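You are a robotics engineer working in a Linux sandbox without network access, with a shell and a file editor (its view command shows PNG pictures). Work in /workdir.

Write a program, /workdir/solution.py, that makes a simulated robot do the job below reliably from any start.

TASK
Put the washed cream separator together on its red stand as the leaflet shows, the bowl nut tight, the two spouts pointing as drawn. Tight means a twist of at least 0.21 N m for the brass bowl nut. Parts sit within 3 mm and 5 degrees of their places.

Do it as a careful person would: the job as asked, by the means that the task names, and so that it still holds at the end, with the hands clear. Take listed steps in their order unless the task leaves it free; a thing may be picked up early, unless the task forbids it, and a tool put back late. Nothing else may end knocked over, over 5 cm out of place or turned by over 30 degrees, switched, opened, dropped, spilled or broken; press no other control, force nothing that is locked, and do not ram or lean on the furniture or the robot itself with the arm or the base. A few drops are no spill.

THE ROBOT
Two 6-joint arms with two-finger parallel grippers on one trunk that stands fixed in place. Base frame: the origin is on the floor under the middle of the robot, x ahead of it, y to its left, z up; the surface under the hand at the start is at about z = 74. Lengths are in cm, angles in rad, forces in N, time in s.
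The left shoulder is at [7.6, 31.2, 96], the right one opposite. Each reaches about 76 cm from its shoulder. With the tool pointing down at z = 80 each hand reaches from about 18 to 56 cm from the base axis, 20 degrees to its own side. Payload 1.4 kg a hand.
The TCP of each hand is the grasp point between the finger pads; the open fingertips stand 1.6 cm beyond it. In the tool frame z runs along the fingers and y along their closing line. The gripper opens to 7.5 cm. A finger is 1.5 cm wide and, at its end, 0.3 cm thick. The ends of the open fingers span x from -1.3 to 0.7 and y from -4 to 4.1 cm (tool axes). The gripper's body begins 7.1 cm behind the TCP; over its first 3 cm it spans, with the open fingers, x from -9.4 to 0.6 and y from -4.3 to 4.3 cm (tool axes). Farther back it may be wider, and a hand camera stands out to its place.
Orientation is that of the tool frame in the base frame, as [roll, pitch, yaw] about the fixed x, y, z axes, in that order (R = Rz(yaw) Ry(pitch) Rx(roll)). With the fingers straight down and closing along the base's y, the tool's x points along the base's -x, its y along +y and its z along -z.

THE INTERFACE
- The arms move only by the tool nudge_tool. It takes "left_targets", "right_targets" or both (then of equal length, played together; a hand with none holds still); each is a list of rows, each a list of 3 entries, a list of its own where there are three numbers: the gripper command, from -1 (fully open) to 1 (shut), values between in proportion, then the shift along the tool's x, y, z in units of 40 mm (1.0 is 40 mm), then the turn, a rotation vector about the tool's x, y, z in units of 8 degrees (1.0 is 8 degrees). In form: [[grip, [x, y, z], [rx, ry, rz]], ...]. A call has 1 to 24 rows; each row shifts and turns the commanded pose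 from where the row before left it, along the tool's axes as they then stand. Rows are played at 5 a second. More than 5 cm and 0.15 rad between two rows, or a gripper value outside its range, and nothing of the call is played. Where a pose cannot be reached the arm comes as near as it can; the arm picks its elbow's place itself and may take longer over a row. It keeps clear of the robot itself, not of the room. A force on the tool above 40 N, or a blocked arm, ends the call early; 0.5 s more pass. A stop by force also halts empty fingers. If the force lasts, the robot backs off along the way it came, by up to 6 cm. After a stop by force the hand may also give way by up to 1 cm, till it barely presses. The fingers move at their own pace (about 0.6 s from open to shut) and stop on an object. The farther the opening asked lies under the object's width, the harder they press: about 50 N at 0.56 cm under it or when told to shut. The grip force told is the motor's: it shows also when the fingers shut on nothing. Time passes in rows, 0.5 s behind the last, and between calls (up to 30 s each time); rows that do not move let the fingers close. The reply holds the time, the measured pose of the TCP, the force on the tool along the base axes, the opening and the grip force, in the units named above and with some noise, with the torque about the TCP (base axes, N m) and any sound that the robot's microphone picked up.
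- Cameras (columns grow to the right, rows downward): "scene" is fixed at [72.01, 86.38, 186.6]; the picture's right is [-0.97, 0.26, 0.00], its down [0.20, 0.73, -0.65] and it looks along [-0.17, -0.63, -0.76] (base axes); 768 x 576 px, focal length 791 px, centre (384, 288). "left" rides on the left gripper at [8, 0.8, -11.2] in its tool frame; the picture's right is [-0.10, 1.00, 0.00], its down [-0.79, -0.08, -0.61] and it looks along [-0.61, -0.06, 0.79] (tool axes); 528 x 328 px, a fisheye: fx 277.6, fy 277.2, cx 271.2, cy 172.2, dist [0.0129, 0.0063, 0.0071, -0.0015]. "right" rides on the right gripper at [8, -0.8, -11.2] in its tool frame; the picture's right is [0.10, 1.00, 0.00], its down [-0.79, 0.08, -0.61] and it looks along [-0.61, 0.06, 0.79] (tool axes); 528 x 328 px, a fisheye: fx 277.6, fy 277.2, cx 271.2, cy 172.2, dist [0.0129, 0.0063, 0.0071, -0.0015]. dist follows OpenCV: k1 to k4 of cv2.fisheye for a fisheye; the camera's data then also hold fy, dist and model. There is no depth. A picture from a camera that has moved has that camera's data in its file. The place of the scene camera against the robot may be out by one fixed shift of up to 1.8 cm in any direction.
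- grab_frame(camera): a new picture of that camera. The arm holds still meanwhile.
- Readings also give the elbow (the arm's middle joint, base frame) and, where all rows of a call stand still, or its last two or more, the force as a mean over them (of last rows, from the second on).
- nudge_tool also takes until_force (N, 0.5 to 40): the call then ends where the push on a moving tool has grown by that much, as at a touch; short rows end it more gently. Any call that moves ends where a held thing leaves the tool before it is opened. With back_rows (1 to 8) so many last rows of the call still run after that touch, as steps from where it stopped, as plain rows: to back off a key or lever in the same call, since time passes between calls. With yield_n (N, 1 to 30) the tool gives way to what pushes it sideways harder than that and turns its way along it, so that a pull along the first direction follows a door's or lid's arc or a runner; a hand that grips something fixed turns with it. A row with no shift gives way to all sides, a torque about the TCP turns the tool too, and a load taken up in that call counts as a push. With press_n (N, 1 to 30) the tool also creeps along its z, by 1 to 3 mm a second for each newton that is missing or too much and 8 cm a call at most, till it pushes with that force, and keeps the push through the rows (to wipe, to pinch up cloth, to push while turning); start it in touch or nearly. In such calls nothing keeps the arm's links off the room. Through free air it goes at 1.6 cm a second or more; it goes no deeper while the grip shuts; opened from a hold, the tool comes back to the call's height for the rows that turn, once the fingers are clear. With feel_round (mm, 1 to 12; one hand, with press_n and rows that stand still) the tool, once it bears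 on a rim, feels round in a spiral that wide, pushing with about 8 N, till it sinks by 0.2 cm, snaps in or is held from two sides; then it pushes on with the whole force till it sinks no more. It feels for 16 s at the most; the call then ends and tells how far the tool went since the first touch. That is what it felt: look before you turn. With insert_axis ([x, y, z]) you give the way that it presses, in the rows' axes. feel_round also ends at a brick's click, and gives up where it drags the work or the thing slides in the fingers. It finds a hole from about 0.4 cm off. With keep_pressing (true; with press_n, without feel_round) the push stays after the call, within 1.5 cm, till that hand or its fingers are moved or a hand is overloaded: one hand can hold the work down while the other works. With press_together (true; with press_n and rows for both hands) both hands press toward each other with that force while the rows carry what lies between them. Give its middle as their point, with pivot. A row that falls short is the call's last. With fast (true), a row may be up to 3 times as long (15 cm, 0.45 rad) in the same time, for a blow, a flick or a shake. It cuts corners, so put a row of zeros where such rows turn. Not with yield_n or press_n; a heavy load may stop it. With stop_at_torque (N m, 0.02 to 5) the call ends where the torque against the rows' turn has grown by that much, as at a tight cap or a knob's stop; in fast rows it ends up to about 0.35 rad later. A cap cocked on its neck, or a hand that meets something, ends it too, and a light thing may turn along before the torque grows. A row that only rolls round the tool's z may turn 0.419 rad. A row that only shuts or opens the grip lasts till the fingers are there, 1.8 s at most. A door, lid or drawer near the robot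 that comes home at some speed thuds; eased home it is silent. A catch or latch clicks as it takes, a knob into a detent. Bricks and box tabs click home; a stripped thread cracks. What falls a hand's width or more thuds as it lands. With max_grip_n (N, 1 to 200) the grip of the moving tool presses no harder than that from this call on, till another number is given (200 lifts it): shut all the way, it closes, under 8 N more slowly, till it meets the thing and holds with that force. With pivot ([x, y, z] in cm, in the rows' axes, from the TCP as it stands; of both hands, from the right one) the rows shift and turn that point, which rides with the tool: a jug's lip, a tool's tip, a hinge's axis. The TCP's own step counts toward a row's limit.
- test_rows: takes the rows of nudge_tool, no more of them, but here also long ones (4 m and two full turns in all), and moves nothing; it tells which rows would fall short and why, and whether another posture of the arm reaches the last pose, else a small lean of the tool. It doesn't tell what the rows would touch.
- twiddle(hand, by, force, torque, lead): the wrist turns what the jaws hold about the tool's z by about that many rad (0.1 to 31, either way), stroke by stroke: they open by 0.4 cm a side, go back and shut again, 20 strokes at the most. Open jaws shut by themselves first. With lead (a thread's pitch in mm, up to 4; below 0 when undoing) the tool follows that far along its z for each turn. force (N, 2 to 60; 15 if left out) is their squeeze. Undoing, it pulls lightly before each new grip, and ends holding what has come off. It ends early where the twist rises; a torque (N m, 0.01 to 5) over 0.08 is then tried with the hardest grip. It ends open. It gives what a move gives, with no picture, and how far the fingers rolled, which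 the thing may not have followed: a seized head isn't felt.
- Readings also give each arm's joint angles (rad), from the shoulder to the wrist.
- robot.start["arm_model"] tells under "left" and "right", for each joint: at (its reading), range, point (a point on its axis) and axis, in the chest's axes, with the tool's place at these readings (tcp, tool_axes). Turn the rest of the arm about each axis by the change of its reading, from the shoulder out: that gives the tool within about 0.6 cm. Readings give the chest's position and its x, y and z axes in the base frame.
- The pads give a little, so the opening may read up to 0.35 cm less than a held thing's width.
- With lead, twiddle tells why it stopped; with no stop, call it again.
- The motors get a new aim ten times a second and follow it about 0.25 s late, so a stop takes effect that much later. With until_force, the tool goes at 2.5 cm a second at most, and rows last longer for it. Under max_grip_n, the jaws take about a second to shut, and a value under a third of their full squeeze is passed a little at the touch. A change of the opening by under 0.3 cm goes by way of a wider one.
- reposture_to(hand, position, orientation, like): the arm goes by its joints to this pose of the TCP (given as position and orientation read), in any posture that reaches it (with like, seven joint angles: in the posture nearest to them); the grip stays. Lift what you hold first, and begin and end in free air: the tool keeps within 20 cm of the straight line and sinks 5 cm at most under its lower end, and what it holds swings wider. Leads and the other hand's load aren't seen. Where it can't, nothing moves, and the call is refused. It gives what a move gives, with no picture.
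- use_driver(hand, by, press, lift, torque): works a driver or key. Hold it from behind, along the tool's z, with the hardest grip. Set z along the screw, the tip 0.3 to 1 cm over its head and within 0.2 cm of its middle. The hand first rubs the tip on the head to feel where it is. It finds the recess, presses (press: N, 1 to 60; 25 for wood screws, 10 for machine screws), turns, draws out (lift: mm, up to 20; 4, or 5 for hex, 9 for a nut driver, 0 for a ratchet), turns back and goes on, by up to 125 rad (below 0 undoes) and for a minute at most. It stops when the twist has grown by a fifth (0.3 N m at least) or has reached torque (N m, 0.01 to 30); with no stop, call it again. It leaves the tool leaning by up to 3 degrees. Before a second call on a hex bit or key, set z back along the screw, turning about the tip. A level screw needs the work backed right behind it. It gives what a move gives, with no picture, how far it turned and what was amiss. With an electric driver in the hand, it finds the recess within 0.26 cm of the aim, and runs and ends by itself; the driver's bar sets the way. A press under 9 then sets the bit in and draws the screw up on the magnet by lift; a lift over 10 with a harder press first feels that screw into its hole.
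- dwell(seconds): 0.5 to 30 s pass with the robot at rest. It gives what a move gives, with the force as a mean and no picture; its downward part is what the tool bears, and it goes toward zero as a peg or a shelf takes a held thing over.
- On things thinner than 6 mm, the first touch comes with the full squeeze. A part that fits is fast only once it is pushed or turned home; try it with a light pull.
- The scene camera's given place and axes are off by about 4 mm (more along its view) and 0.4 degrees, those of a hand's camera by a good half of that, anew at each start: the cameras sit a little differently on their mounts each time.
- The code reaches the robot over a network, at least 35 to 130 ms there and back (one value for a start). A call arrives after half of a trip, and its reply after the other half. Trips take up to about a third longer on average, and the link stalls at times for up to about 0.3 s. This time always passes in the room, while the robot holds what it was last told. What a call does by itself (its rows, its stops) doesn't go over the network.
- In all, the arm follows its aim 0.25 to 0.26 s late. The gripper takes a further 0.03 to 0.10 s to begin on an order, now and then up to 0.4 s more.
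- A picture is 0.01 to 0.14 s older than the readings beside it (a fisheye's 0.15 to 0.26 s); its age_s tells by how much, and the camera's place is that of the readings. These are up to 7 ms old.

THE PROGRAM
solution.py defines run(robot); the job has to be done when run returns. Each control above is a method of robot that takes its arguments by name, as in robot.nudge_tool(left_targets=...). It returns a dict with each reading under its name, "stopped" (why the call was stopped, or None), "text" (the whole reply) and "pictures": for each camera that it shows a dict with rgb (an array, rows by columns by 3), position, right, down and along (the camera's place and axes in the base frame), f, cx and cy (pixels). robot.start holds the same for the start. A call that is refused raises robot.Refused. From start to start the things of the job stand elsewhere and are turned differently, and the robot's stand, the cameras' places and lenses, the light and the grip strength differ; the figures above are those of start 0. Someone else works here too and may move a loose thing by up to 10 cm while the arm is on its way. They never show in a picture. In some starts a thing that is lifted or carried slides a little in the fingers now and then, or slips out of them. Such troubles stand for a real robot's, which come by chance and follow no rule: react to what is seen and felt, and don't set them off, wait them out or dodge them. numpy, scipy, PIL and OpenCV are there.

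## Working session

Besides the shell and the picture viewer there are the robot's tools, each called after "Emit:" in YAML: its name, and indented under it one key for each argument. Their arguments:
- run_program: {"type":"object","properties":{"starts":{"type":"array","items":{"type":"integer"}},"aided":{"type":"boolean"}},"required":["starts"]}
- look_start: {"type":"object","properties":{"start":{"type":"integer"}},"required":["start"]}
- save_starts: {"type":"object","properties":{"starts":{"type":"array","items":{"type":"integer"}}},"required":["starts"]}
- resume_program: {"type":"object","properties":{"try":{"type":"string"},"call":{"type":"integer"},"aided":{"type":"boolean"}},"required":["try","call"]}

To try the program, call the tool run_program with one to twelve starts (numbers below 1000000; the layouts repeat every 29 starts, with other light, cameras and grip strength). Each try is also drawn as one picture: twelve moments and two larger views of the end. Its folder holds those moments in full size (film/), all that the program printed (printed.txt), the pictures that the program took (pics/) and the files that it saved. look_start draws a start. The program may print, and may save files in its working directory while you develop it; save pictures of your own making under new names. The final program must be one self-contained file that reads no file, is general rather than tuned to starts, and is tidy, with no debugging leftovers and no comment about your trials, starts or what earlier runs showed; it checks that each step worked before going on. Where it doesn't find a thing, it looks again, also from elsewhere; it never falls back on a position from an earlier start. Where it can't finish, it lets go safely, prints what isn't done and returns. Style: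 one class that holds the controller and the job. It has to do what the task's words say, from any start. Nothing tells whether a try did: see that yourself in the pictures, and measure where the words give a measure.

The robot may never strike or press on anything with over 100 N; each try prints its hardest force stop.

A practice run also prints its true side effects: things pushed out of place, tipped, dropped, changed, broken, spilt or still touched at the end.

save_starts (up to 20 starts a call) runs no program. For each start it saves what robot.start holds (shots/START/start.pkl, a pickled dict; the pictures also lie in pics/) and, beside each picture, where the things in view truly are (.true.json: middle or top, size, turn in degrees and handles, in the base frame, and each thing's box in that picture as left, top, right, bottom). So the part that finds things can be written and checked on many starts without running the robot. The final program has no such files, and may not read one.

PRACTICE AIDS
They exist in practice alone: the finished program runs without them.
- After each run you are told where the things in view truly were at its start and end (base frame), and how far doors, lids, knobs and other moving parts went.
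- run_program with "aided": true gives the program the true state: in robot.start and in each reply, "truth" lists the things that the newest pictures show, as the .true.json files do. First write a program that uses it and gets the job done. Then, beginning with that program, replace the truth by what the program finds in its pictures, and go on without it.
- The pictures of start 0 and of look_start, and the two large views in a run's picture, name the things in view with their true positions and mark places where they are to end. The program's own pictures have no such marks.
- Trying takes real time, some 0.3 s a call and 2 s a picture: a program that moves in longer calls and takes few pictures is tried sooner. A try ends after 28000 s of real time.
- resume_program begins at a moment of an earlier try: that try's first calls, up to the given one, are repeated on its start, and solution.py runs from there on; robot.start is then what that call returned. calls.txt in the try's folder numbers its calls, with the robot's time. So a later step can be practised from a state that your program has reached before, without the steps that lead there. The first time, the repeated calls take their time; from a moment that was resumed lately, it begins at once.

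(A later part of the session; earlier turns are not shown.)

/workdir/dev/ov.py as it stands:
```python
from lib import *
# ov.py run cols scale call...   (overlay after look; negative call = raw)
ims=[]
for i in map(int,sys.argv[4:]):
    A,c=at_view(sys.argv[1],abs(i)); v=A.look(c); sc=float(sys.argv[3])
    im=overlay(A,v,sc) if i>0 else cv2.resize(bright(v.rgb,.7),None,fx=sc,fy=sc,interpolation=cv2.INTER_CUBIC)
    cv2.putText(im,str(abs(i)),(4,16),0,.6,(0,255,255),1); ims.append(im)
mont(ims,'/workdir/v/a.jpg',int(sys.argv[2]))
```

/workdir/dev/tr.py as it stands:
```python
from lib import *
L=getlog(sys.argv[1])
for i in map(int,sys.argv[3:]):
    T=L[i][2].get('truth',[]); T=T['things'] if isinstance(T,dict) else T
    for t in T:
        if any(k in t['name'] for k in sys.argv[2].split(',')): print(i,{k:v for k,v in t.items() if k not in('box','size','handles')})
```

```bash
cd /workdir; sed -n '44,85p' runs/027_start6/trace.txt | cut -c1-300
```

```text
PLAN yellow spout right cost 0.32 tilt 52 askew -85 floor 1.9 (-0.4 5.6 3.3) 3.2s
PLAN chamber left cost 14.65 tilt 52 askew -8 floor 1.7 (-2.5 5.3 3.1) 6.8s
20 LOOK scene ok 17 lost []
RELAY chamber 3 cost 10.4 (50 -20 74) 18s
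    route risk 1.36 legs 2 top 100 3.5s
22   l travel (74.3 8.7 80.8) miss (0.54 -0.11 0.50) (0.3 -0.2 0.0) F(-5 2 -2) Tz-0.06/-0.02 w2.02 g0.0 
23 LOOK left ok 3 lost ['stand0.23'] True 0.64 chamber(73.43 2.73 73.97) TRUE(0.17 -0.23 0.03) tilt0
    route risk 1.64 legs 2 top 81 6.6s
24   l travel (75.0 8.3 80.8) miss (1.22 -0.24 -0.24) (0.3 0.0 0.1) F(-10 4 1) Tz-0.05/-0.07 w2.02 g0.2 
25 LOOK left ok 0 lost ['stand0.15', 'chamber0.10', 'tank0.22'] False 0.10 chamber(73.43 2.73 73.97) TRUE(0.17 -0.23 0.03) tilt0
26 LOOK scene ok 11 lost [] True 0.61 chamber(73.43 2.72 73.98) TRUE(0.17 -0.22 0.02) tilt0
PRINT Left for later: the chamber is not where it was.
PLAN float left cost 0.01 tilt 40 askew 0 floor 0.8 (-0.8 -0.0 2.4) 1.3s
PLAN tank right cost 0.11 tilt 58 askew 3 floor 6.2 (-0.3 8.2 7.5) 1.6s
PLAN plug left cost 1.61 tilt 60 askew 1 floor 7.7 (-0.5 -0.0 8.9) 1.6s
STEP base t 82
PLAN base left cost 0.00 tilt 35 askew -2 floor 5.6 (-0.5 -0.0 7.2) 2.2s
    route risk 1.15 legs 3 top 96 6.7s
28   l travel (61.8 22.1 86.4) miss (-0.05 -0.10 -0.22) (0.1 0.3 0.3) F(-6 1 0) Tz-0.03/0.01 w4.04 g0.0 
29 LOOK left ok 5 lost ['stand0.28'] True 0.62 base(62.23 21.90 74.02) TRUE(0.07 -0.20 -0.02) tilt0
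30   l pick (61.8 22.0 84.8) miss (0.10 0.12 0.03) (-0.1 -0.2 -0.0) F(0 0 1) Tz0.0/-0.02 w4.04 g0.1 
31   l settle (61.8 22.0 84.8) miss (0.09 -0.03 0.20) (-0.0 -0.4 -0.1) F(-5 1 0) Tz-0.02/-0.03 w4.04 g0.1 
32   l pick (61.8 22.0 81.2) miss (-0.12 -0.02 -0.25) (0.0 0.1 -0.2) F(0 0 2) Tz0.0/-0.06 w4.04 g0.0 
33   l settle (61.8 22.0 81.2) miss (-0.03 -0.07 0.12) (0.0 0.1 -0.2) F(0 -0 1) Tz-0.01/-0.01 w4.04 g0.0 
34   l shut F(-0 -0 1) Tz-0.02/0.0 w1.1 g54.2 
35   l pick (61.8 22.0 83.6) miss (0.19 0.01 0.57) (-0.1 -0.7 0.1) F(0 1 -4) Tz0.0/-0.02 w1.1 g54.1 
36 LOOK left ok 7 lost [] True 0.67 base(61.88 21.97 75.78) lean0.7 TRUE(0.12 -0.17 -0.08) tilt1
37 LOOK scene ok 15 lost [] True 0.60 base(61.88 21.98 75.79) lean0.7 TRUE(0.12 -0.18 -0.09) tilt1
    route risk 0.46 legs 3 top 95 1.0s
38   l travel (57.4 8.4 91.9) miss (0.23 -0.06 0.04) (-0.6 -0.8 -0.1) F(0 -2 0) Tz0.01/-0.02 w1.1 g54.2 
39 LOOK left ok 8 lost [] True 0.59 base(57.55 8.14 84.79) lean0.9 TRUE(0.05 -0.24 -0.09) tilt1
40 LOOK scene ok 15 lost [] True 0.61 base(57.54 8.14 84.79) lean0.9 TRUE(0.06 -0.24 -0.09) tilt1
41   l lower (57.4 8.4 90.4) miss (-0.01 -0.10 0.18) (-0.0 -0.1 -0.2) F(-2 0 -2) Tz0.01/0.01 w1.1 g54.4 
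42 LOOK left ok 8 lost [] True 0.64 base(57.88 8.25 83.05) lean0.3 TRUE(0.02 -0.15 0.05) tilt0
43 LOOK scene ok 14 lost [] True 0.66 base(57.88 8.25 83.06) lean0.3 TRUE(0.12 -0.15 0.04) tilt0
44   l settle (57.4 8.4 90.3) miss (-0.05 -0.06 0.06) (0.2 -0.2 -0.0) F(-3 1 -2) Tz0.03/-0.04 w1.1 g53.6 
45   l settle (57.4 8.4 90.3) miss (-0.02 0.05 0.02) (0.2 -0.1 0.2) F(4 -2 -0) Tz0.04/0.01 w1.1 g53.6 
46   l lower (57.4 8.4 89.3) miss (0.08 0.12 -0.24) (0.3 0.3 0.3) F(-3 2 -1) Tz0.02/-0.03 w1.1 g54.1 
47   l lower (57.4 8.4 88.9) miss (0.03 0.06 -0.08) (0.1 0.2 0.0) F(-1 0 -0) Tz0.02/-0.04 w1.1 g54.6 
48 LOOK left ok 7 lost [] True 0.66 base(57.95 8.12 81.83) lean0.3 TRUE(0.05 -0.02 0.07) tilt0
49 LOOK scene ok 15 lost [] True 0.64 base(57.95 8.13 81.85) lean0.3 TRUE(0.05 -0.03 0.05) tilt0
LOWER base True (0, 0)
```

```bash
cd /workdir; for s in 21 26; do echo == $s; n=$(grep -n "PRINT" runs/027_start$s/trace.txt | head -1 | cut -d: -f1); grep PRINT runs/027_start$s/trace.txt | uniq -c; tail -n +$((n-14)) runs/027_start$s/trace.txt | head -52 | cut -c1-300; done
```

```text
== 21
      8 PRINT Trying again: the fingers missed the silver disc.
      1 PRINT Stopped: the silver disc could not be fitted. Not done: silver disc, silver disc, silver disc, silver disc, brass disc, hood, nut, white spout, yellow spout, chamber, float, tank, plug.
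      1 PRINT calls 288 real 860 cpu 101 MB 331
LOWER silver disc True (0, 0)
208   l open F(2 -1 -0) Tz0.0/-0.02 w6.97 g0.0 
209 LOOK left ok 10 lost [] True 0.36 silver disc(53.01 8.48 83.54) TRUE(-0.01 -0.58 -0.14) tilt0
MISFIT silver disc 1.08 (-0.37 0.12 -0.64) lean (8.1) silver disc(53.01 8.48 83.54) TRUE(-0.01 -0.58 -0.14) tilt0
210   l withdraw (52.8 8.5 93.7) miss (-0.05 0.11 0.14) (0.1 0.2 0.1) F(0 0 -1) Tz0.04/-0.01 w6.97 g0.0 
PLAN silver disc left cost 0.12 tilt 40 askew 5 floor -0.6 (-0.7 -0.0 0.9) 0.7s
    route risk 0.12 legs 2 top 94 0.2s
211   l travel (52.3 8.7 88.9) miss (0.16 -0.26 -0.16) (-0.0 -0.1 0.5) F(-0 1 2) Tz-0.05/0.04 w6.97 g0.2 
212 LOOK left ok 8 lost [] None - silver disc(53.02 8.47 83.54) TRUE(-0.02 -0.57 -0.14) tilt0
213   l pick (52.3 8.7 87.3) miss (-0.01 0.05 -0.05) (-0.2 0.1 0.0) F(-1 0 2) Tz-0.07/0.0 w6.97 g0.0 
214   l pick (52.3 8.7 84.5) miss (-0.04 -0.03 0.06) (0.0 0.0 -0.2) F(0 -1 2) Tz-0.03/-0.01 w6.97 g0.0 
215   l shut F(1 -1 1) Tz-0.01/0.03 w6.43 g13.6 
216   l open F(3 -2 -0) Tz-0.02/-0.01 w7.01 g0.1 
217   l pick (52.3 8.7 88.9) miss (0.10 -0.13 0.19) (0.0 0.1 -0.2) F(-0 -0 -2) Tz0.05/0.0 w7.01 g0.0 
PRINT Trying again: the fingers missed the silver disc.
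PLAN silver disc left cost 0.45 tilt 35 askew -15 floor -0.6 (-0.7 -0.0 1.0) 0.3s
    route risk 0.14 legs 2 top 89 0.1s
218   l travel (52.5 8.9 89.0) miss (0.11 -0.11 -0.08) (0.1 0.3 -0.4) F(-1 -0 1) Tz0.08/0.04 w7.01 g0.0 
219 LOOK left ok 8 lost [] None - silver disc(53.01 8.47 83.54) TRUE(-0.01 -0.47 -0.14) tilt0
220   l pick (52.5 8.9 87.4) miss (0.02 -0.05 -0.07) (-0.2 0.0 -0.1) F(-7 2 -1) Tz0.07/0.01 w7.01 g0.1 
221   l pick (52.5 8.9 84.5) miss (-0.04 0.01 -0.09) (-0.3 -0.2 -0.1) F(-1 -0 2) Tz0.08/0.01 w7.01 g0.1 
222   l shut F(-5 2 3) Tz0.06/0.0 w6.34 g7.6 
223   l open F(-3 2 1) Tz0.03/0.0 w7.01 g0.1 
224   l pick (52.5 8.9 89.0) miss (-0.01 -0.17 0.26) (-0.1 0.1 0.0) F(-1 1 -3) Tz-0.02/0.02 w7.01 g0.1 
PRINT Trying again: the fingers missed the silver disc.
PLAN silver disc right cost 0.45 tilt 70 askew -59 floor -0.6 (-0.5 -0.0 0.4) 0.3s
    route risk 0.42 legs 2 top 100 0.2s
226   l travel (17.0 53.6 100.0) miss (0.10 -0.13 -0.04) (0.0 0.2 0.4) F(-2 -2 -2) Tz-0.05/0.0 w7.49 g0.1 
    route risk 0.54 legs 2 top 100 0.4s
228   r travel (52.5 8.6 88.4) miss (0.02 -0.12 -0.17) (0.0 0.1 0.3) F(-6 -10 1) Tz-0.02/-0.04 w7.08 g0.0 
229 LOOK right ok 5 lost [] None - silver disc(53.00 8.35 83.54) TRUE(0.00 -0.45 -0.14) tilt0
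230   r pick (52.5 8.5 86.8) miss (0.04 0.12 0.23) (0.1 -0.2 -0.1) F(2 4 -0) Tz-0.09/-0.04 w7.07 g0.0 
231   r settle (52.5 8.5 86.8) miss (0.05 -0.05 0.01) (-0.1 -0.1 -0.2) F(-5 -8 0) Tz0.02/-0.07 w7.07 g0.2 
232   r pick (52.5 8.5 84.0) miss (-0.03 0.05 -0.16) (-0.2 0.0 -0.1) F(-2 -2 3) Tz-0.02/-0.01 w7.07 g0.0 
233   r shut F(-1 -1 1) Tz0.01/-0.03 w6.47 g12.0 
234   r open F(0 2 0) Tz-0.01/-0.07 w7.02 g0.0 
235   r pick (52.5 8.5 88.4) miss (0.11 0.08 0.40) (-0.1 0.0 -0.2) F(1 -0 -2) Tz0.0/0.01 w7.02 g0.1 
PRINT Trying again: the fingers missed the silver disc.
PLAN silver disc left cost 0.46 tilt 35 askew 25 floor -0.6 (-0.7 -0.0 1.0) 0.3s
    route risk 0.54 legs 2 top 100 0.5s
237   r travel (17.0 -53.6 100.0) miss (-0.00 -0.43 0.04) (0.1 0.2 0.5) F(-1 2 -2) Tz0.01/-0.05 w7.49 g0.0 
    route risk 0.42 legs 2 top 100 0.3s
239   l travel (52.3 8.4 89.0) miss (0.06 -0.23 -0.15) (-0.1 0.5 -0.3) F(-5 2 0) Tz0.05/-0.03 w7.02 g0.0 
240 LOOK left ok 9 lost [] None - silver disc(53.00 8.37 83.54) TRUE(-0.00 -0.47 -0.14) tilt0
241   l pick (52.3 8.4 87.4) miss (0.09 0.04 -0.07) (0.0 -0.2 0.2) F(-0 -0 1) Tz0.01/-0.02 w7.02 g0.1 
242   l pick (52.3 8.4 84.5) miss (0.01 0.00 0.12) (-0.0 -0.3 0.1) F(2 -1 1) Tz0.0/0.0 w7.02 g0.1 
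243   l shut F(-1 0 2) Tz0.0/-0.03 w6.39 g13.0 
244   l open F(-0 -0 -1) Tz0.02/-0.01 w7.02 g0.1 
245   l pick (52.3 8.4 89.0) miss (0.05 -0.10 0.19) (-0.0 0.0 -0.0) F(2 -1 -1) Tz-0.03/-0.05 w7.02 g0.0 
PRINT Trying again: the fingers missed the silver disc.
PLAN silver disc left cost 0.57 tilt 40 askew 5 floor -0.6 (-0.7 -0.0 0.9) 0.3s
    route risk 0.16 legs 2 top 89 0.1s
== 26
      9 PRINT Trying again: the holder is not where it was.
      1 PRINT Stopped: the holder could not be fitted. Not done: holder, silver disc, silver disc, silver disc, silver disc, silver disc, silver disc, brass disc, hood, nut, white spout, yellow spout, chamber, float, tank, plug.
      1 PRINT calls 252 real 1018 cpu 208 MB 282
LOWER ring True (0, 0)
68   r open F(-3 -1 1) Tz0.01/-0.02 w7.5 g0.1 
69 LOOK right ok 9 lost [] True 0.42 ring(39.81 -35.69 82.54) TRUE(-0.01 0.29 0.06) tilt0
MISFIT ring 0.85 (0.02 -0.02 -0.08) lean (2.6) ring(39.81 -35.69 82.54) TRUE(-0.01 0.29 0.06) tilt0
70   r withdraw (39.3 -35.6 93.6) miss (-0.04 -0.03 0.09) (0.0 0.1 0.0) F(2 -0 -3) Tz-0.01/0.02 w7.5 g0.1 
CK 1 70
STEP holder t 160
PLAN holder right cost 3.14 tilt 0 askew -35 floor 2.1 (-0.5 -0.0 3.7) 0.2s
71 LOOK scene ok 18 lost [] None - ring(39.83 -35.68 82.60) TRUE(-0.03 0.28 -0.00) tilt0
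RELAY holder 10 cost 3.0 (49 -47 74) 8s
    route risk 1.35 legs 3 top 94 0.3s
72   r travel (20.1 -28.5 82.2) miss (-0.19 -0.05 0.09) (0.1 0.2 -0.0) F(0 -0 0) Tz0.04/-0.01 w4.5 g0.1 
73 LOOK right ok 6 lost ['yellow spout0.12', 'holder0.12'] False 0.12 holder(20.53 -28.75 74.02) TRUE(-0.13 0.45 -0.02) tilt0
74 LOOK scene ok 17 lost [] True 0.32 holder(20.52 -28.75 74.02) TRUE(-0.12 0.45 -0.02) tilt0
PRINT Trying again: the holder is not where it was.
    route risk 0.00 legs 2 top 101 0.4s
76   l travel (26.6 -10.0 101.0) miss (-0.25 -0.06 0.16) (0.2 0.3 0.0) F(-2 6 -2) Tz0.0/0.03 w7.5 g0.2 
77 LOOK left ok 13 lost [] None - holder(20.53 -28.75 74.02) TRUE(-0.13 0.45 -0.02) tilt0
    route risk 0.09 legs 1 top 101 0.2s
78   l travel (24.5 -9.7 101.0) miss (-0.32 -0.09 0.17) (0.4 0.4 -0.1) F(-0 -1 2) Tz-0.04/0.01 w7.5 g0.1 
79 LOOK left ok 13 lost [] None - holder(20.51 -28.75 74.02) TRUE(-0.11 0.45 -0.02) tilt0
    route risk 0.09 legs 1 top 101 0.5s
80   l travel (46.4 13.0 101.0) miss (-0.43 -0.10 0.04) (0.1 0.6 -0.2) F(-6 2 -2) Tz0.01/0.03 w7.5 g0.0 
81 LOOK left ok 13 lost [] None - holder(20.49 -28.75 74.02) TRUE(-0.09 0.45 -0.02) tilt0
    route risk 0.05 legs 1 top 101 0.3s
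82   l travel (17.0 53.6 100.0) miss (-0.05 -0.09 0.06) (-0.3 0.6 -0.4) F(-1 -3 -2) Tz-0.02/0.02 w7.5 g0.2 
    route risk 1.01 legs 2 top 101 0.2s
83   r travel (32.6 -34.5 101.0) miss (-0.04 -0.07 0.21) (0.0 -0.2 0.4) F(-3 0 -2) Tz-0.02/0.03 w4.5 g0.0 
84 LOOK right ok 15 lost [] None - holder(20.49 -28.74 74.02) TRUE(-0.09 0.44 -0.02) tilt0
    route risk 0.00 legs 1 top 101 0.2s
85   r travel (30.4 -18.4 101.0) miss (-0.16 -0.10 0.15) (-0.2 0.3 0.2) F(0 -0 0) Tz0.0/0.02 w4.5 g0.2 
86 LOOK right ok 12 lost [] None - holder(20.52 -28.77 74.02) TRUE(-0.12 0.47 -0.02) tilt0
    route risk 0.57 legs 1 top 101 0.1s
87   r travel (32.6 -34.5 101.0) miss (-0.12 -0.14 0.19) (-0.3 0.2 -0.1) F(-4 1 -2) Tz0.01/0.01 w4.5 g0.1 
88 LOOK right ok 16 lost [] None - holder(20.50 -28.76 74.02) TRUE(-0.10 0.46 -0.02) tilt0
    route risk 0.57 legs 1 top 101 0.1s
89   r travel (23.5 -50.5 101.0) miss (-0.01 -0.12 0.16) (-0.1 -0.2 0.2) F(1 -0 -0) Tz-0.02/0.03 w4.5 g0.0 
90 LOOK right ok 6 lost [] None - holder(20.49 -28.73 74.02) TRUE(-0.09 0.43 -0.02) tilt0
    route risk 0.09 legs 1 top 101 0.1s
91   r travel (17.0 -53.6 100.0) miss (-0.14 -0.12 0.19) (0.0 0.3 0.2) F(-0 -0 -1) Tz0.0/0.03 w7.48 g0.0 
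92 LOOK scene ok 16 lost [] None - holder(20.49 -28.73 74.02) TRUE(-0.09 0.43 -0.02) tilt0
PLAN holder right cost 3.62 tilt 0 askew -35 floor 2.1 (-0.5 -0.0 3.7) 0.2s
93 LOOK scene ok 18 lost [] None - holder(20.49 -28.73 74.02) TRUE(-0.09 0.43 -0.02) tilt0
RELAY holder 10 cost 3.6 (52 -28 74) 3s
    route risk 1.36 legs 2 top 100 0.2s
94   r travel (20.1 -28.5 82.2) miss (-0.19 -0.12 0.06) (-0.1 0.1 0.0) F(-0 -1 1) Tz-0.01/-0.01 w4.48 g0.1 
95 LOOK right ok 6 lost ['yellow spout0.12', 'holder0.15'] False 0.15 holder(20.54 -28.71 74.00) TRUE(-0.14 0.41 -0.00) tilt0
96 LOOK scene ok 17 lost [] True 0.31 holder(20.53 -28.72 74.00) TRUE(-0.13 0.42 -0.00) tilt0
PRINT Trying again: the holder is not where it was.
    route risk 0.02 legs 2 top 101 0.3s
98   l travel (26.6 -10.0 101.0) miss (-0.19 -0.03 0.16) (0.1 0.3 -0.1) F(-2 5 -2) Tz-0.02/0.04 w7.5 g0.0 
99 LOOK left ok 13 lost [] None - holder(20.53 -28.71 74.00) TRUE(-0.13 0.41 -0.00) tilt0
```

```bash
cd /workdir/dev; python ov.py 027_start26 2 1.2 73 -73 95 74 && cp ../v/a.jpg ../v/b1.jpg; python ov.py 027_start6 2 1.2 23 25 674 676 && cp ../v/a.jpg ../v/b2.jpg; python ov.py 027_start21 2 1.2 206 209 -209 212 && cp ../v/a.jpg ../v/b3.jpg; sed -n '/^19[0-9] /,/^210 /p' ../runs/027_start21/trace.txt | cut -c1-220
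```

```text
190   l travel (52.7 8.7 93.5) miss (0.28 -0.11 -0.29) (0.2 -0.1 -0.4) F(1 1 1) Tz0.02/0.0 w5.29 g13.5 
191 LOOK left ok 9 lost [] True 0.54 silver disc(52.97 8.61 92.90) lean1.0 TRUE(-0.47 -0.31 0.00) tilt1
192   l lower (52.7 8.6 92.1) miss (-0.08 -0.08 0.01) (-0.5 0.2 0.2) F(-0 0 1) Tz0.04/-0.01 w5.29 g13.2 
193 LOOK left ok 9 lost [] True 0.52 silver disc(53.37 8.45 91.10) lean0.6 TRUE(-0.37 -0.35 0.00) tilt1
194   l settle (52.8 8.6 91.9) miss (0.08 -0.07 0.36) (-0.1 -0.2 0.2) F(5 -2 1) Tz0.0/0.06 w5.29 g13.0 
195   l settle (52.8 8.6 91.9) miss (-0.27 0.06 -0.23) (0.1 0.3 0.2) F(2 -1 0) Tz0.0/0.01 w5.29 g13.4 
196   l settle (52.8 8.6 91.9) miss (0.09 0.00 0.25) (-0.0 -0.4 -0.1) F(4 -2 0) Tz-0.04/-0.01 w5.29 g13.0 
197   l settle (52.8 8.6 91.9) miss (0.06 0.00 0.06) (0.1 -0.1 -0.0) F(5 -2 -0) Tz-0.01/0.03 w5.29 g13.7 
198   l lower (52.8 8.6 90.2) miss (0.04 0.06 -0.19) (0.1 0.2 -0.1) F(-1 1 -0) Tz0.0/0.02 w5.29 g13.3 
199   l settle (52.8 8.6 90.1) miss (0.02 0.06 -0.13) (0.0 0.1 -0.1) F(-0 -0 2) Tz-0.03/0.01 w5.29 g13.2 
200   l settle (52.8 8.6 90.1) miss (-0.00 -0.05 -0.05) (0.1 0.0 -0.0) F(-0 -1 2) Tz0.0/-0.03 w5.29 g12.7 
201   l lower (52.8 8.6 87.3) miss (-0.06 -0.03 -0.05) (0.0 -0.1 -0.0) F(-0 0 1) Tz-0.03/0.01 w5.29 g12.7 
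202   l settle (52.8 8.6 87.2) miss (0.03 0.06 0.08) (0.0 -0.1 0.0) F(0 -1 1) Tz-0.01/0.02 w5.29 g13.3 
203   l settle (52.8 8.6 87.2) miss (0.04 -0.00 0.14) (-0.0 -0.0 -0.1) F(1 -0 2) Tz0.02/0.02 w5.29 g13.4 
204   l settle (52.8 8.6 87.2) miss (0.01 0.03 0.09) (0.0 0.1 -0.1) F(-3 2 -2) Tz0.01/0.04 w5.29 g13.4 
205   l lower (52.8 8.6 85.9) miss (-0.02 -0.10 -0.20) (-0.0 -0.1 0.1) F(1 0 1) Tz0.0/0.01 w5.29 g12.7 
206   l lower (52.8 8.6 85.5) miss (-0.14 -0.02 -0.06) (0.1 0.0 0.1) F(-0 1 3) Tz0.04/0.01 w5.29 g13.5 
207 LOOK left ok 9 lost [] True 0.45 silver disc(53.40 8.22 84.62) lean0.7 TRUE(-0.40 -0.32 -0.02) tilt1
LOWER silver disc True (0, 0)
208   l open F(2 -1 -0) Tz0.0/-0.02 w6.97 g0.0 
209 LOOK left ok 10 lost [] True 0.36 silver disc(53.01 8.48 83.54) TRUE(-0.01 -0.58 -0.14) tilt0
MISFIT silver disc 1.08 (-0.37 0.12 -0.64) lean (8.1) silver disc(53.01 8.48 83.54) TRUE(-0.01 -0.58 -0.14) tilt0
210   l withdraw (52.8 8.5 93.7) miss (-0.05 0.11 0.14) (0.1 0.2 0.1) F(0 0 -1) Tz0.04/-0.01 w6.97 g0.0 Traceback (most recent call last):
  File "/workdir/dev/ov.py", line 5, in <module>
    A,c=at_view(sys.argv[1],abs(i)); v=A.look(c); sc=float(sys.argv[3])
        ~~~~~~~^^^^^^^^^^^^^^^^^^^^
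  File "/workdir/dev/lib.py", line 36, in at_view
    n,k,r,snap=getlog(run)[i]; return unsnap(snap,Fake(r),cls or Assembler),k['camera']
                                      ~~~~~~^^^^^^^^^^^^^^^^^^^^^^^^^^^^^^^
  File "/workdir/v/all.py", line 1963, in unsnap
    import io; cls=cls or Exp; A=cls.__new__(cls); A.__dict__.update(U_(io.BytesIO(b)).load()); A.robot=robot; return A
                                                                     ~~~~~~~~~~~~~~~~~~~~~~^^
EOFError: Ran out of input
```

```bash
cd /workdir/dev; python ov.py 027_start21 2 1.2 207 209 -209 212 && cp ../v/a.jpg ../v/b3.jpg; python tr.py 027_start21 "disc" 207 209 | cut -c1-200
```

```text
207 {'name': 'disc holder', 'centre': [53.0, 7.9, 85.3], 'yaw': -104.0, 'tilt': 0, 'foot_top_z': [83.0, 87.6]}
207 {'name': 'silver disc', 'centre': [53.0, 7.9, 85.6], 'yaw': -143.0, 'tilt': 1, 'foot_top_z': [84.6, 86.5]}
207 {'name': 'silver disc', 'centre': [52.9, 8.0, 84.3], 'yaw': -143.0, 'tilt': 0, 'foot_top_z': [83.4, 85.2]}
207 {'name': 'silver disc', 'centre': [53.0, 7.9, 84.7], 'yaw': -93.0, 'tilt': 0, 'foot_top_z': [83.8, 85.6]}
207 {'name': 'silver disc', 'centre': [43.1, 46.1, 77.7], 'yaw': -88.0, 'tilt': 0, 'foot_top_z': [76.8, 78.6]}
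207 {'name': 'silver disc', 'centre': [43.4, 37.7, 77.7], 'yaw': -88.0, 'tilt': 0, 'foot_top_z': [76.8, 78.6]}
207 {'name': 'silver disc', 'centre': [43.8, 29.3, 77.7], 'yaw': -88.0, 'tilt': 0, 'foot_top_z': [76.8, 78.6]}
207 {'name': 'brass disc', 'centre': [35.4, 28.9, 78.2], 'yaw': -88.0, 'tilt': 0, 'foot_top_z': [76.8, 79.6]}
209 {'name': 'disc holder', 'centre': [53.0, 7.9, 85.3], 'yaw': -104.0, 'tilt': 0, 'foot_top_z': [83.0, 87.6]}
209 {'name': 'silver disc', 'centre': [53.0, 7.9, 85.1], 'yaw': -143.0, 'tilt': 0, 'foot_top_z': [84.2, 86.0]}
209 {'name': 'silver disc', 'centre': [53.0, 7.9, 84.3], 'yaw': -143.0, 'tilt': 0, 'foot_top_z': [83.4, 85.2]}
209 {'name': 'silver disc', 'centre': [53.0, 7.9, 84.7], 'yaw': -93.0, 'tilt': 0, 'foot_top_z': [83.8, 85.6]}
209 {'name': 'silver disc', 'centre': [43.1, 46.1, 77.7], 'yaw': -88.0, 'tilt': 0, 'foot_top_z': [76.8, 78.6]}
209 {'name': 'silver disc', 'centre': [43.4, 37.7, 77.7], 'yaw': -88.0, 'tilt': 0, 'foot_top_z': [76.8, 78.6]}
209 {'name': 'silver disc', 'centre': [43.8, 29.3, 77.7], 'yaw': -88.0, 'tilt': 0, 'foot_top_z': [76.8, 78.6]}
209 {'name': 'brass disc', 'centre': [35.4, 28.9, 78.2], 'yaw': -88.0, 'tilt': 0, 'foot_top_z': [76.8, 79.6]}
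```

View /workdir/v/b1.jpg

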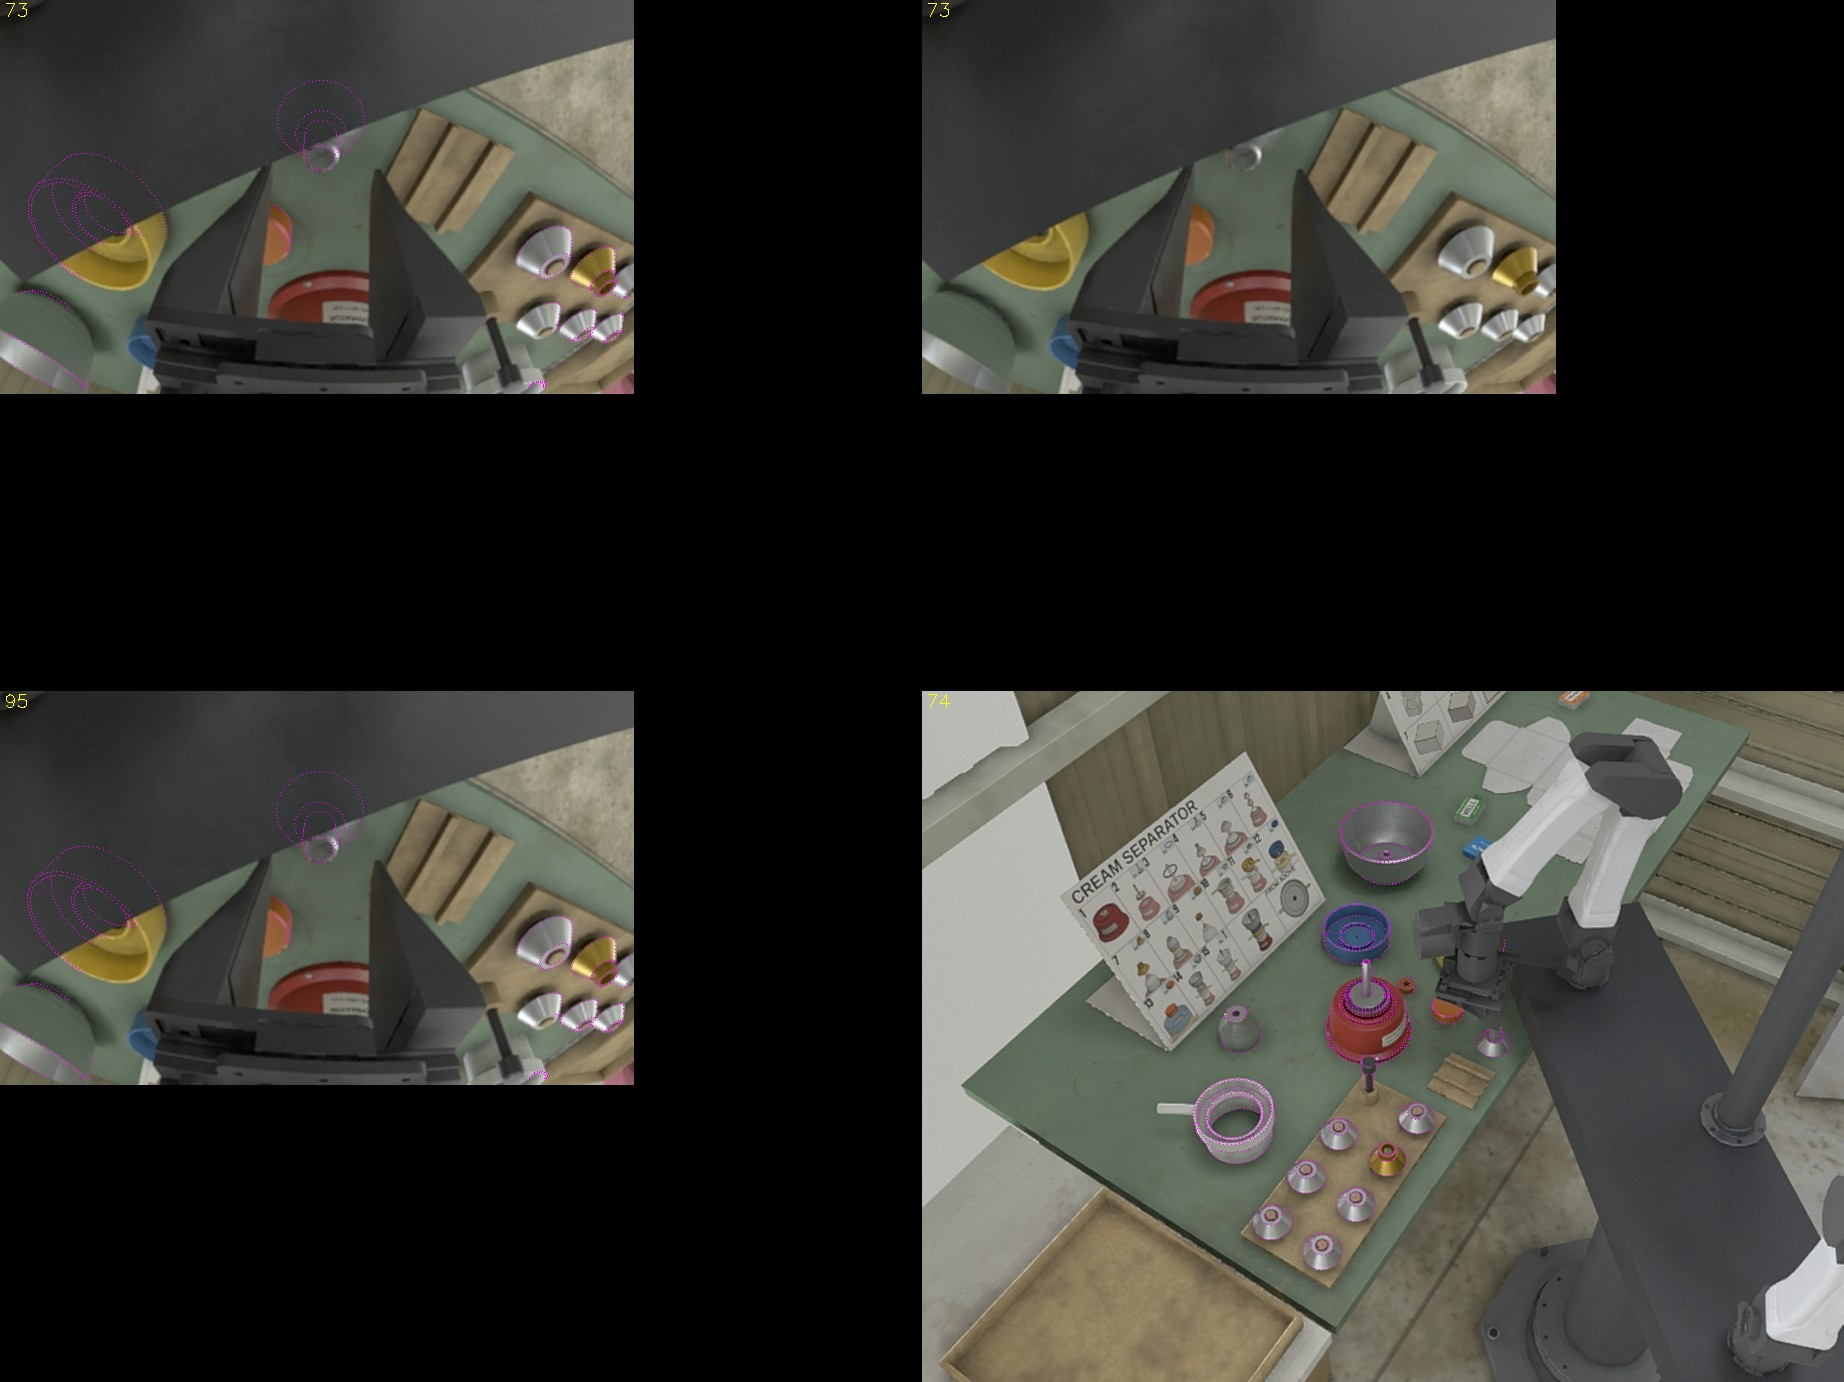

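View /workdir/v/b2.jpg

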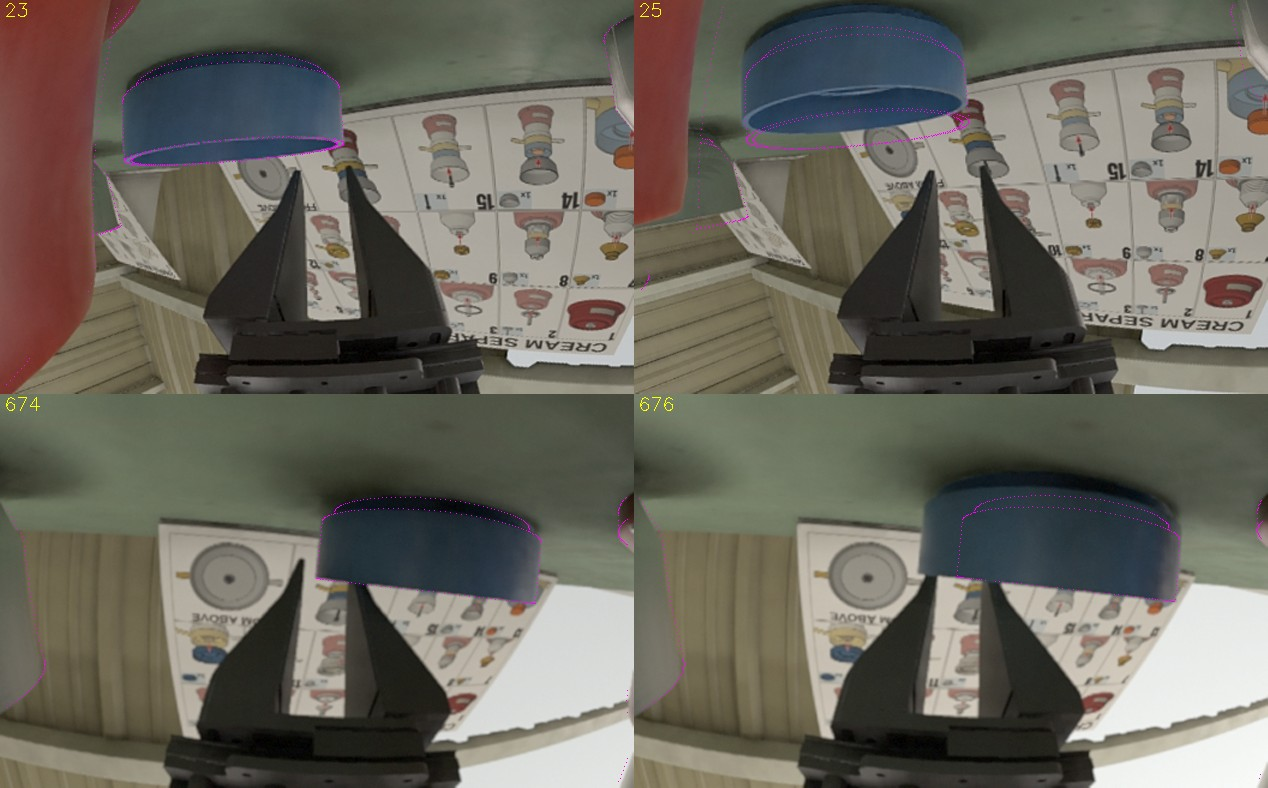

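View /workdir/v/b3.jpg

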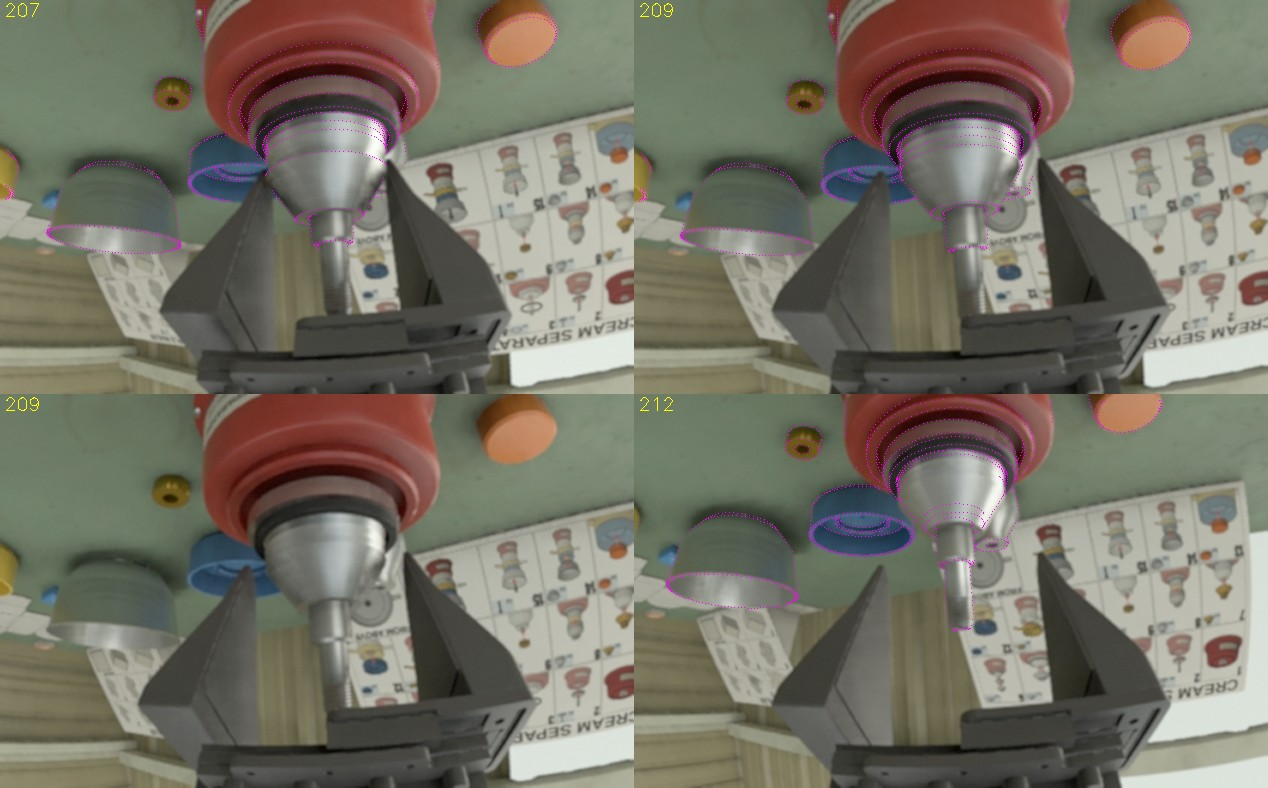

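```bash
cd /workdir; for s in 13 12; do echo == $s;  grep -nE "PRINT|STEP|MISFIT|LOWER|POINT|TURNPLAN" runs/027_start$s/trace.txt | cut -c1-190; done
```

```text
== 13
51:STEP base t 41
75:LOWER base True (0, 0)
79:MISFIT base 0.07 (0.01 0.01 -0.10) lean (0.2 0.2) base(58.35 8.32 81.72) TRUE(-0.35 -0.32 0.08) tilt0
82:STEP ring t 112
111:LOWER ring False (0, 0)
131:LOWER ring False (0, 0)
144:LOWER ring False (0.15, 0)
161:LOWER ring False (-0.15, 0)
178:LOWER ring True (0, 0.15)
181:MISFIT ring 0.48 (0.00 -0.08 -0.07) lean (1.4) ring(58.33 8.20 82.57) TRUE(1.27 -0.70 -1.17) tilt16
184:STEP holder t 287
215:LOWER holder False (0, 0)
236:LOWER holder False (0, 0)
253:LOWER holder True (0.15, 0)
256:MISFIT holder 0.59 (0.04 -0.01 0.45) lean (0.7) holder(58.34 8.25 83.49) TRUE(-0.44 -0.35 -0.09) tilt1
259:STEP silver disc t 421
290:LOWER silver disc True (0, 0)
293:MISFIT silver disc 0.47 (-0.08 0.16 0.35) lean (3.2) silver disc(58.27 8.42 83.78) TRUE(-0.17 -0.42 0.12) tilt0
296:STEP silver disc t 476
328:LOWER silver disc True (0, 0)
331:MISFIT silver disc 0.54 (0.12 -0.04 0.41) lean (0.5) silver disc(58.48 8.21 84.21) TRUE(-0.38 -0.21 0.09) tilt0
334:STEP silver disc t 525
367:LOWER silver disc True (0, 0)
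370:MISFIT silver disc 0.54 (0.08 -0.06 0.40) lean (0.9) silver disc(58.45 8.19 84.60) TRUE(-0.35 -0.29 -0.00) tilt0
373:STEP silver disc t 574
402:LOWER silver disc True (0, 0)
405:MISFIT silver disc 0.52 (0.10 -0.08 0.39) lean (0.5) silver disc(58.48 8.15 84.97) TRUE(-0.48 -0.15 0.03) tilt0
408:STEP silver disc t 620
434:LOWER silver disc True (0, 0)
437:MISFIT silver disc 0.58 (0.14 -0.07 0.43) lean (0.2) silver disc(58.54 8.15 85.40) TRUE(-0.44 -0.25 -0.00) tilt0
440:STEP silver disc t 669
471:LOWER silver disc True (0, 0)
474:MISFIT silver disc 0.54 (0.15 -0.06 0.40) lean (0.0) silver disc(58.56 8.16 85.76) TRUE(-0.46 -0.26 0.04) tilt0
477:STEP brass disc t 717
504:LOWER brass disc True (0, 0)
507:MISFIT brass disc 0.50 (0.11 -0.09 0.38) lean (0.3) brass disc(58.55 8.13 86.12) TRUE(-0.45 -0.23 -0.02) tilt0
510:STEP hood t 760
540:LOWER hood False (0, 0)
562:LOWER hood False (0, 0)
584:LOWER hood True (0.15, 0)
587:MISFIT hood 1.12 (0.18 -0.06 0.34) lean (2.6) hood(58.61 8.16 83.48) TRUE(-0.51 -0.16 -0.28) tilt3
617:LOWER hood False (0, 0)
641:LOWER hood False (0, 0)
665:LOWER hood True (0.15, 0)
668:MISFIT hood 0.96 (0.09 -0.01 0.29) lean (0.9) hood(58.56 8.15 83.43) TRUE(-0.46 -0.15 -0.03) tilt1
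671:STEP nut t 1035
696:LOWER nut True (0, 0)
699:MISFIT nut 0.24 (-0.08 -0.03 0.00) lean (0.6) nut(58.37 8.15 90.04) base(58.1 8.0 81.8) t0 y4.0
702:TURNPLAN cost 3.3 turner left tilt 40 from 33 by 80 | hold tilt 78 askew 44 back 0.4 0.7s
822:TURNPLAN cost 3.3 turner left tilt 40 from 33 by 80 | hold tilt 78 askew 44 back 0.4 0.6s
854:TURNPLAN cost 3.3 turner left tilt 40 from 33 by 80 | hold tilt 78 askew 44 back 0.4 0.5s
885:PRINT Stopped: the bowl nut could not be tightened. Not done: nut, white spout, yellow spout, chamber, float, tank, plug.
908:PRINT calls 774 real 3002 cpu 144 MB 299
== 12
53:STEP base t 47
59:PRINT Trying again: the base is not where it was.
86:LOWER base True (0, 0)
90:MISFIT base 0.19 (0.08 -0.03 -0.03) lean (0.2 0.2) base(57.21 8.05 81.77) TRUE(0.89 -0.05 0.03) tilt0
93:STEP ring t 116
105:PRINT Trying again: the ring has slipped out of the fingers.
132:PRINT Trying again: the ring has slipped out of the fingers.
144:MISFIT ring 0.36 (0.03 0.02 -0.18) lean (1.1) ring(57.33 7.96 82.44) TRUE(0.67 0.14 0.16) tilt2
146:STEP holder t 190
175:LOWER holder True (0, 0)
178:MISFIT holder 0.21 (-0.15 0.07 0.04) lean (0.6) holder(57.17 7.99 83.06) TRUE(0.83 -0.09 -0.06) tilt0
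181:STEP silver disc t 244
207:LOWER silver disc True (0, 0)
210:MISFIT silver disc 0.21 (-0.03 -0.02 -0.02) lean (1.5) silver disc(57.32 8.00 83.39) TRUE(0.58 0.00 0.01) tilt1
213:STEP silver disc t 287
239:LOWER silver disc True (0, 0)
242:MISFIT silver disc 0.08 (0.00 -0.02 -0.05) lean (0.6) silver disc(57.37 7.99 83.75) TRUE(0.53 0.01 0.05) tilt0
245:STEP silver disc t 330
277:LOWER silver disc True (0, 0)
280:MISFIT silver disc 0.11 (0.02 0.03 -0.07) lean (0.8) silver disc(57.39 8.05 84.12) TRUE(0.51 0.05 0.08) tilt0
283:STEP silver disc t 380
310:LOWER silver disc True (0, 0)
313:MISFIT silver disc 0.09 (0.06 -0.05 -0.07) lean (0.7) silver disc(57.43 7.92 84.51) TRUE(0.47 0.08 0.09) tilt0
316:STEP silver disc t 422
345:LOWER silver disc True (0, 0)
348:MISFIT silver disc 0.09 (0.01 -0.03 -0.06) lean (0.7) silver disc(57.38 7.95 84.91) TRUE(0.52 0.05 -0.01) tilt0
351:STEP silver disc t 466
383:LOWER silver disc True (0, 0)
386:MISFIT silver disc 0.12 (0.02 -0.04 -0.09) lean (0.9) silver disc(57.37 7.93 85.26) TRUE(0.53 0.07 0.04) tilt0
389:STEP brass disc t 515
416:LOWER brass disc True (0, 0)
419:MISFIT brass disc 0.09 (0.07 -0.02 -0.11) lean (0.5) brass disc(57.45 7.94 85.63) TRUE(0.45 0.16 0.07) tilt0
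422:STEP hood t 556
446:LOWER hood True (0, 0)
449:MISFIT hood 0.20 (-0.02 0.01 -0.06) lean (0.6) hood(57.44 7.96 83.09) TRUE(0.46 0.14 0.01) tilt1
452:STEP nut t 594
472:LOWER nut True (0, 0)
475:MISFIT nut 0.37 (-0.11 -0.10 -0.01) lean (1.1) nut(57.36 7.84 90.04) base(58.0 8.0 81.8) t0 y69.0
478:TURNPLAN cost 3.4 turner right tilt 72 from 54 by 50 | hold tilt 75 askew -67 back 0.4 0.7s
736:STEP white spout t 1094
749:PRINT Trying again: the white spout is not where it was.
812:LOWER white spout True (0, 0)
816:MISFIT white spout 0.58 (0.12 -0.03 0.01) lean (1.1 0.1) white spout(57.92 7.75 81.05) yaw120.1±2.6 TRUE(0.16 0.16 -0.05) tilt0 yaw119.0
821:POINT 28.8 stand -180.5±0.5 white spout(57.91 7.74 81.02) yaw118.2±0.7 TRUE(0.17 0.17 -0.02) tilt0 yaw119.0
851:LOWER white spout True (0, 0)
855:MISFIT white spout 0.35 (0.05 -0.06 -0.03) lean (0.4 0.3) white spout(57.85 7.75 81.02) yaw89.3±0.5 TRUE(0.20 0.10 -0.02) tilt0 yaw91.0
857:POINT 0.0 stand -180.6±0.5 white spout(57.85 7.75 81.02) yaw89.3±0.5 TRUE(0.20 0.10 -0.02) tilt0 yaw91.0
859:STEP yellow spout t 1264
896:LOWER yellow spout True (0, 0)
900:MISFIT yellow spout 0.47 (-0.08 -0.07 0.01) lean (0.4 0.2) yellow spout(57.72 7.68 87.05) yaw-30.0±0.5 TRUE(0.11 0.35 -0.05) tilt0 yaw-30.0
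902:POINT 160.8 stand -319.2±0.5 yellow spout(57.72 7.68 87.05) yaw-30.0±0.5 TRUE(0.11 0.35 -0.05) tilt0 yaw-30.0
937:LOWER yellow spout True (0, 0)
941:MISFIT yellow spout 0.13 (0.02 0.06 -0.07) lean (0.4 0.1) yellow spout(57.82 7.77 86.97) yaw70.7±0.5 TRUE(0.16 0.34 0.03) tilt0 yaw71.0
943:POINT 63.0 stand -316.2±0.5 yellow spout(57.82 7.77 86.97) yaw70.7±0.5 TRUE(0.16 0.34 0.03) tilt0 yaw71.0
977:LOWER yellow spout True (0, 0)
981:MISFIT yellow spout 0.36 (-0.06 -0.06 -0.06) lean (0.3 0.1) yellow spout(57.74 7.67 86.98) yaw134.3±0.5 TRUE(0.14 0.28 0.02) tilt0 yaw134.0
983:POINT 0.6 stand -315.0±0.5 yellow spout(57.74 7.67 86.98) yaw134.3±0.5 TRUE(0.14 0.28 0.02) tilt0 yaw134.0
985:STEP chamber t 1420
1014:LOWER chamber True (0, 0)
1018:MISFIT chamber 0.08 (-0.01 -0.01 -0.02) lean (0.3 0.1) chamber(57.77 7.65 90.42) TRUE(0.23 0.45 -0.02) tilt0
1021:STEP float t 1465
1055:LOWER float True (0, 0)
1058:MISFIT float 0.44 (0.14 -0.07 -0.04) lean (0.4) float(57.91 7.59 91.39) TRUE(0.19 0.51 0.01) tilt0
1061:STEP tank t 1519
1089:LOWER tank True (0, 0)
1093:MISFIT tank 1.11 (0.08 0.25 -0.13) lean (1.3 0.5) tank(57.90 7.98 93.31) TRUE(0.10 0.22 0.09) tilt0
1124:LOWER tank True (0, 0)
1128:MISFIT tank 0.53 (0.06 0.08 0.16) lean (0.1 0.3) tank(57.87 7.80 93.60) TRUE(0.23 0.30 -0.20) tilt0
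1131:STEP plug t 1609
1171:LOWER plug True (0, 0)
1175:MISFIT plug None (-0.07 0.19 -0.04) lean () plug(57.74 7.93 94.40) TRUE(-0.94 1.07 -0.20) tilt109
1181:MISFIT plug 0.33 (-0.10 0.13 0.10) lean (3.9) plug(57.71 7.89 94.53) TRUE(-0.91 1.11 -0.33) tilt109
1183:PRINT The cream separator is put together.
1206:PRINT calls 988 real 3375 cpu 203 MB 349
```

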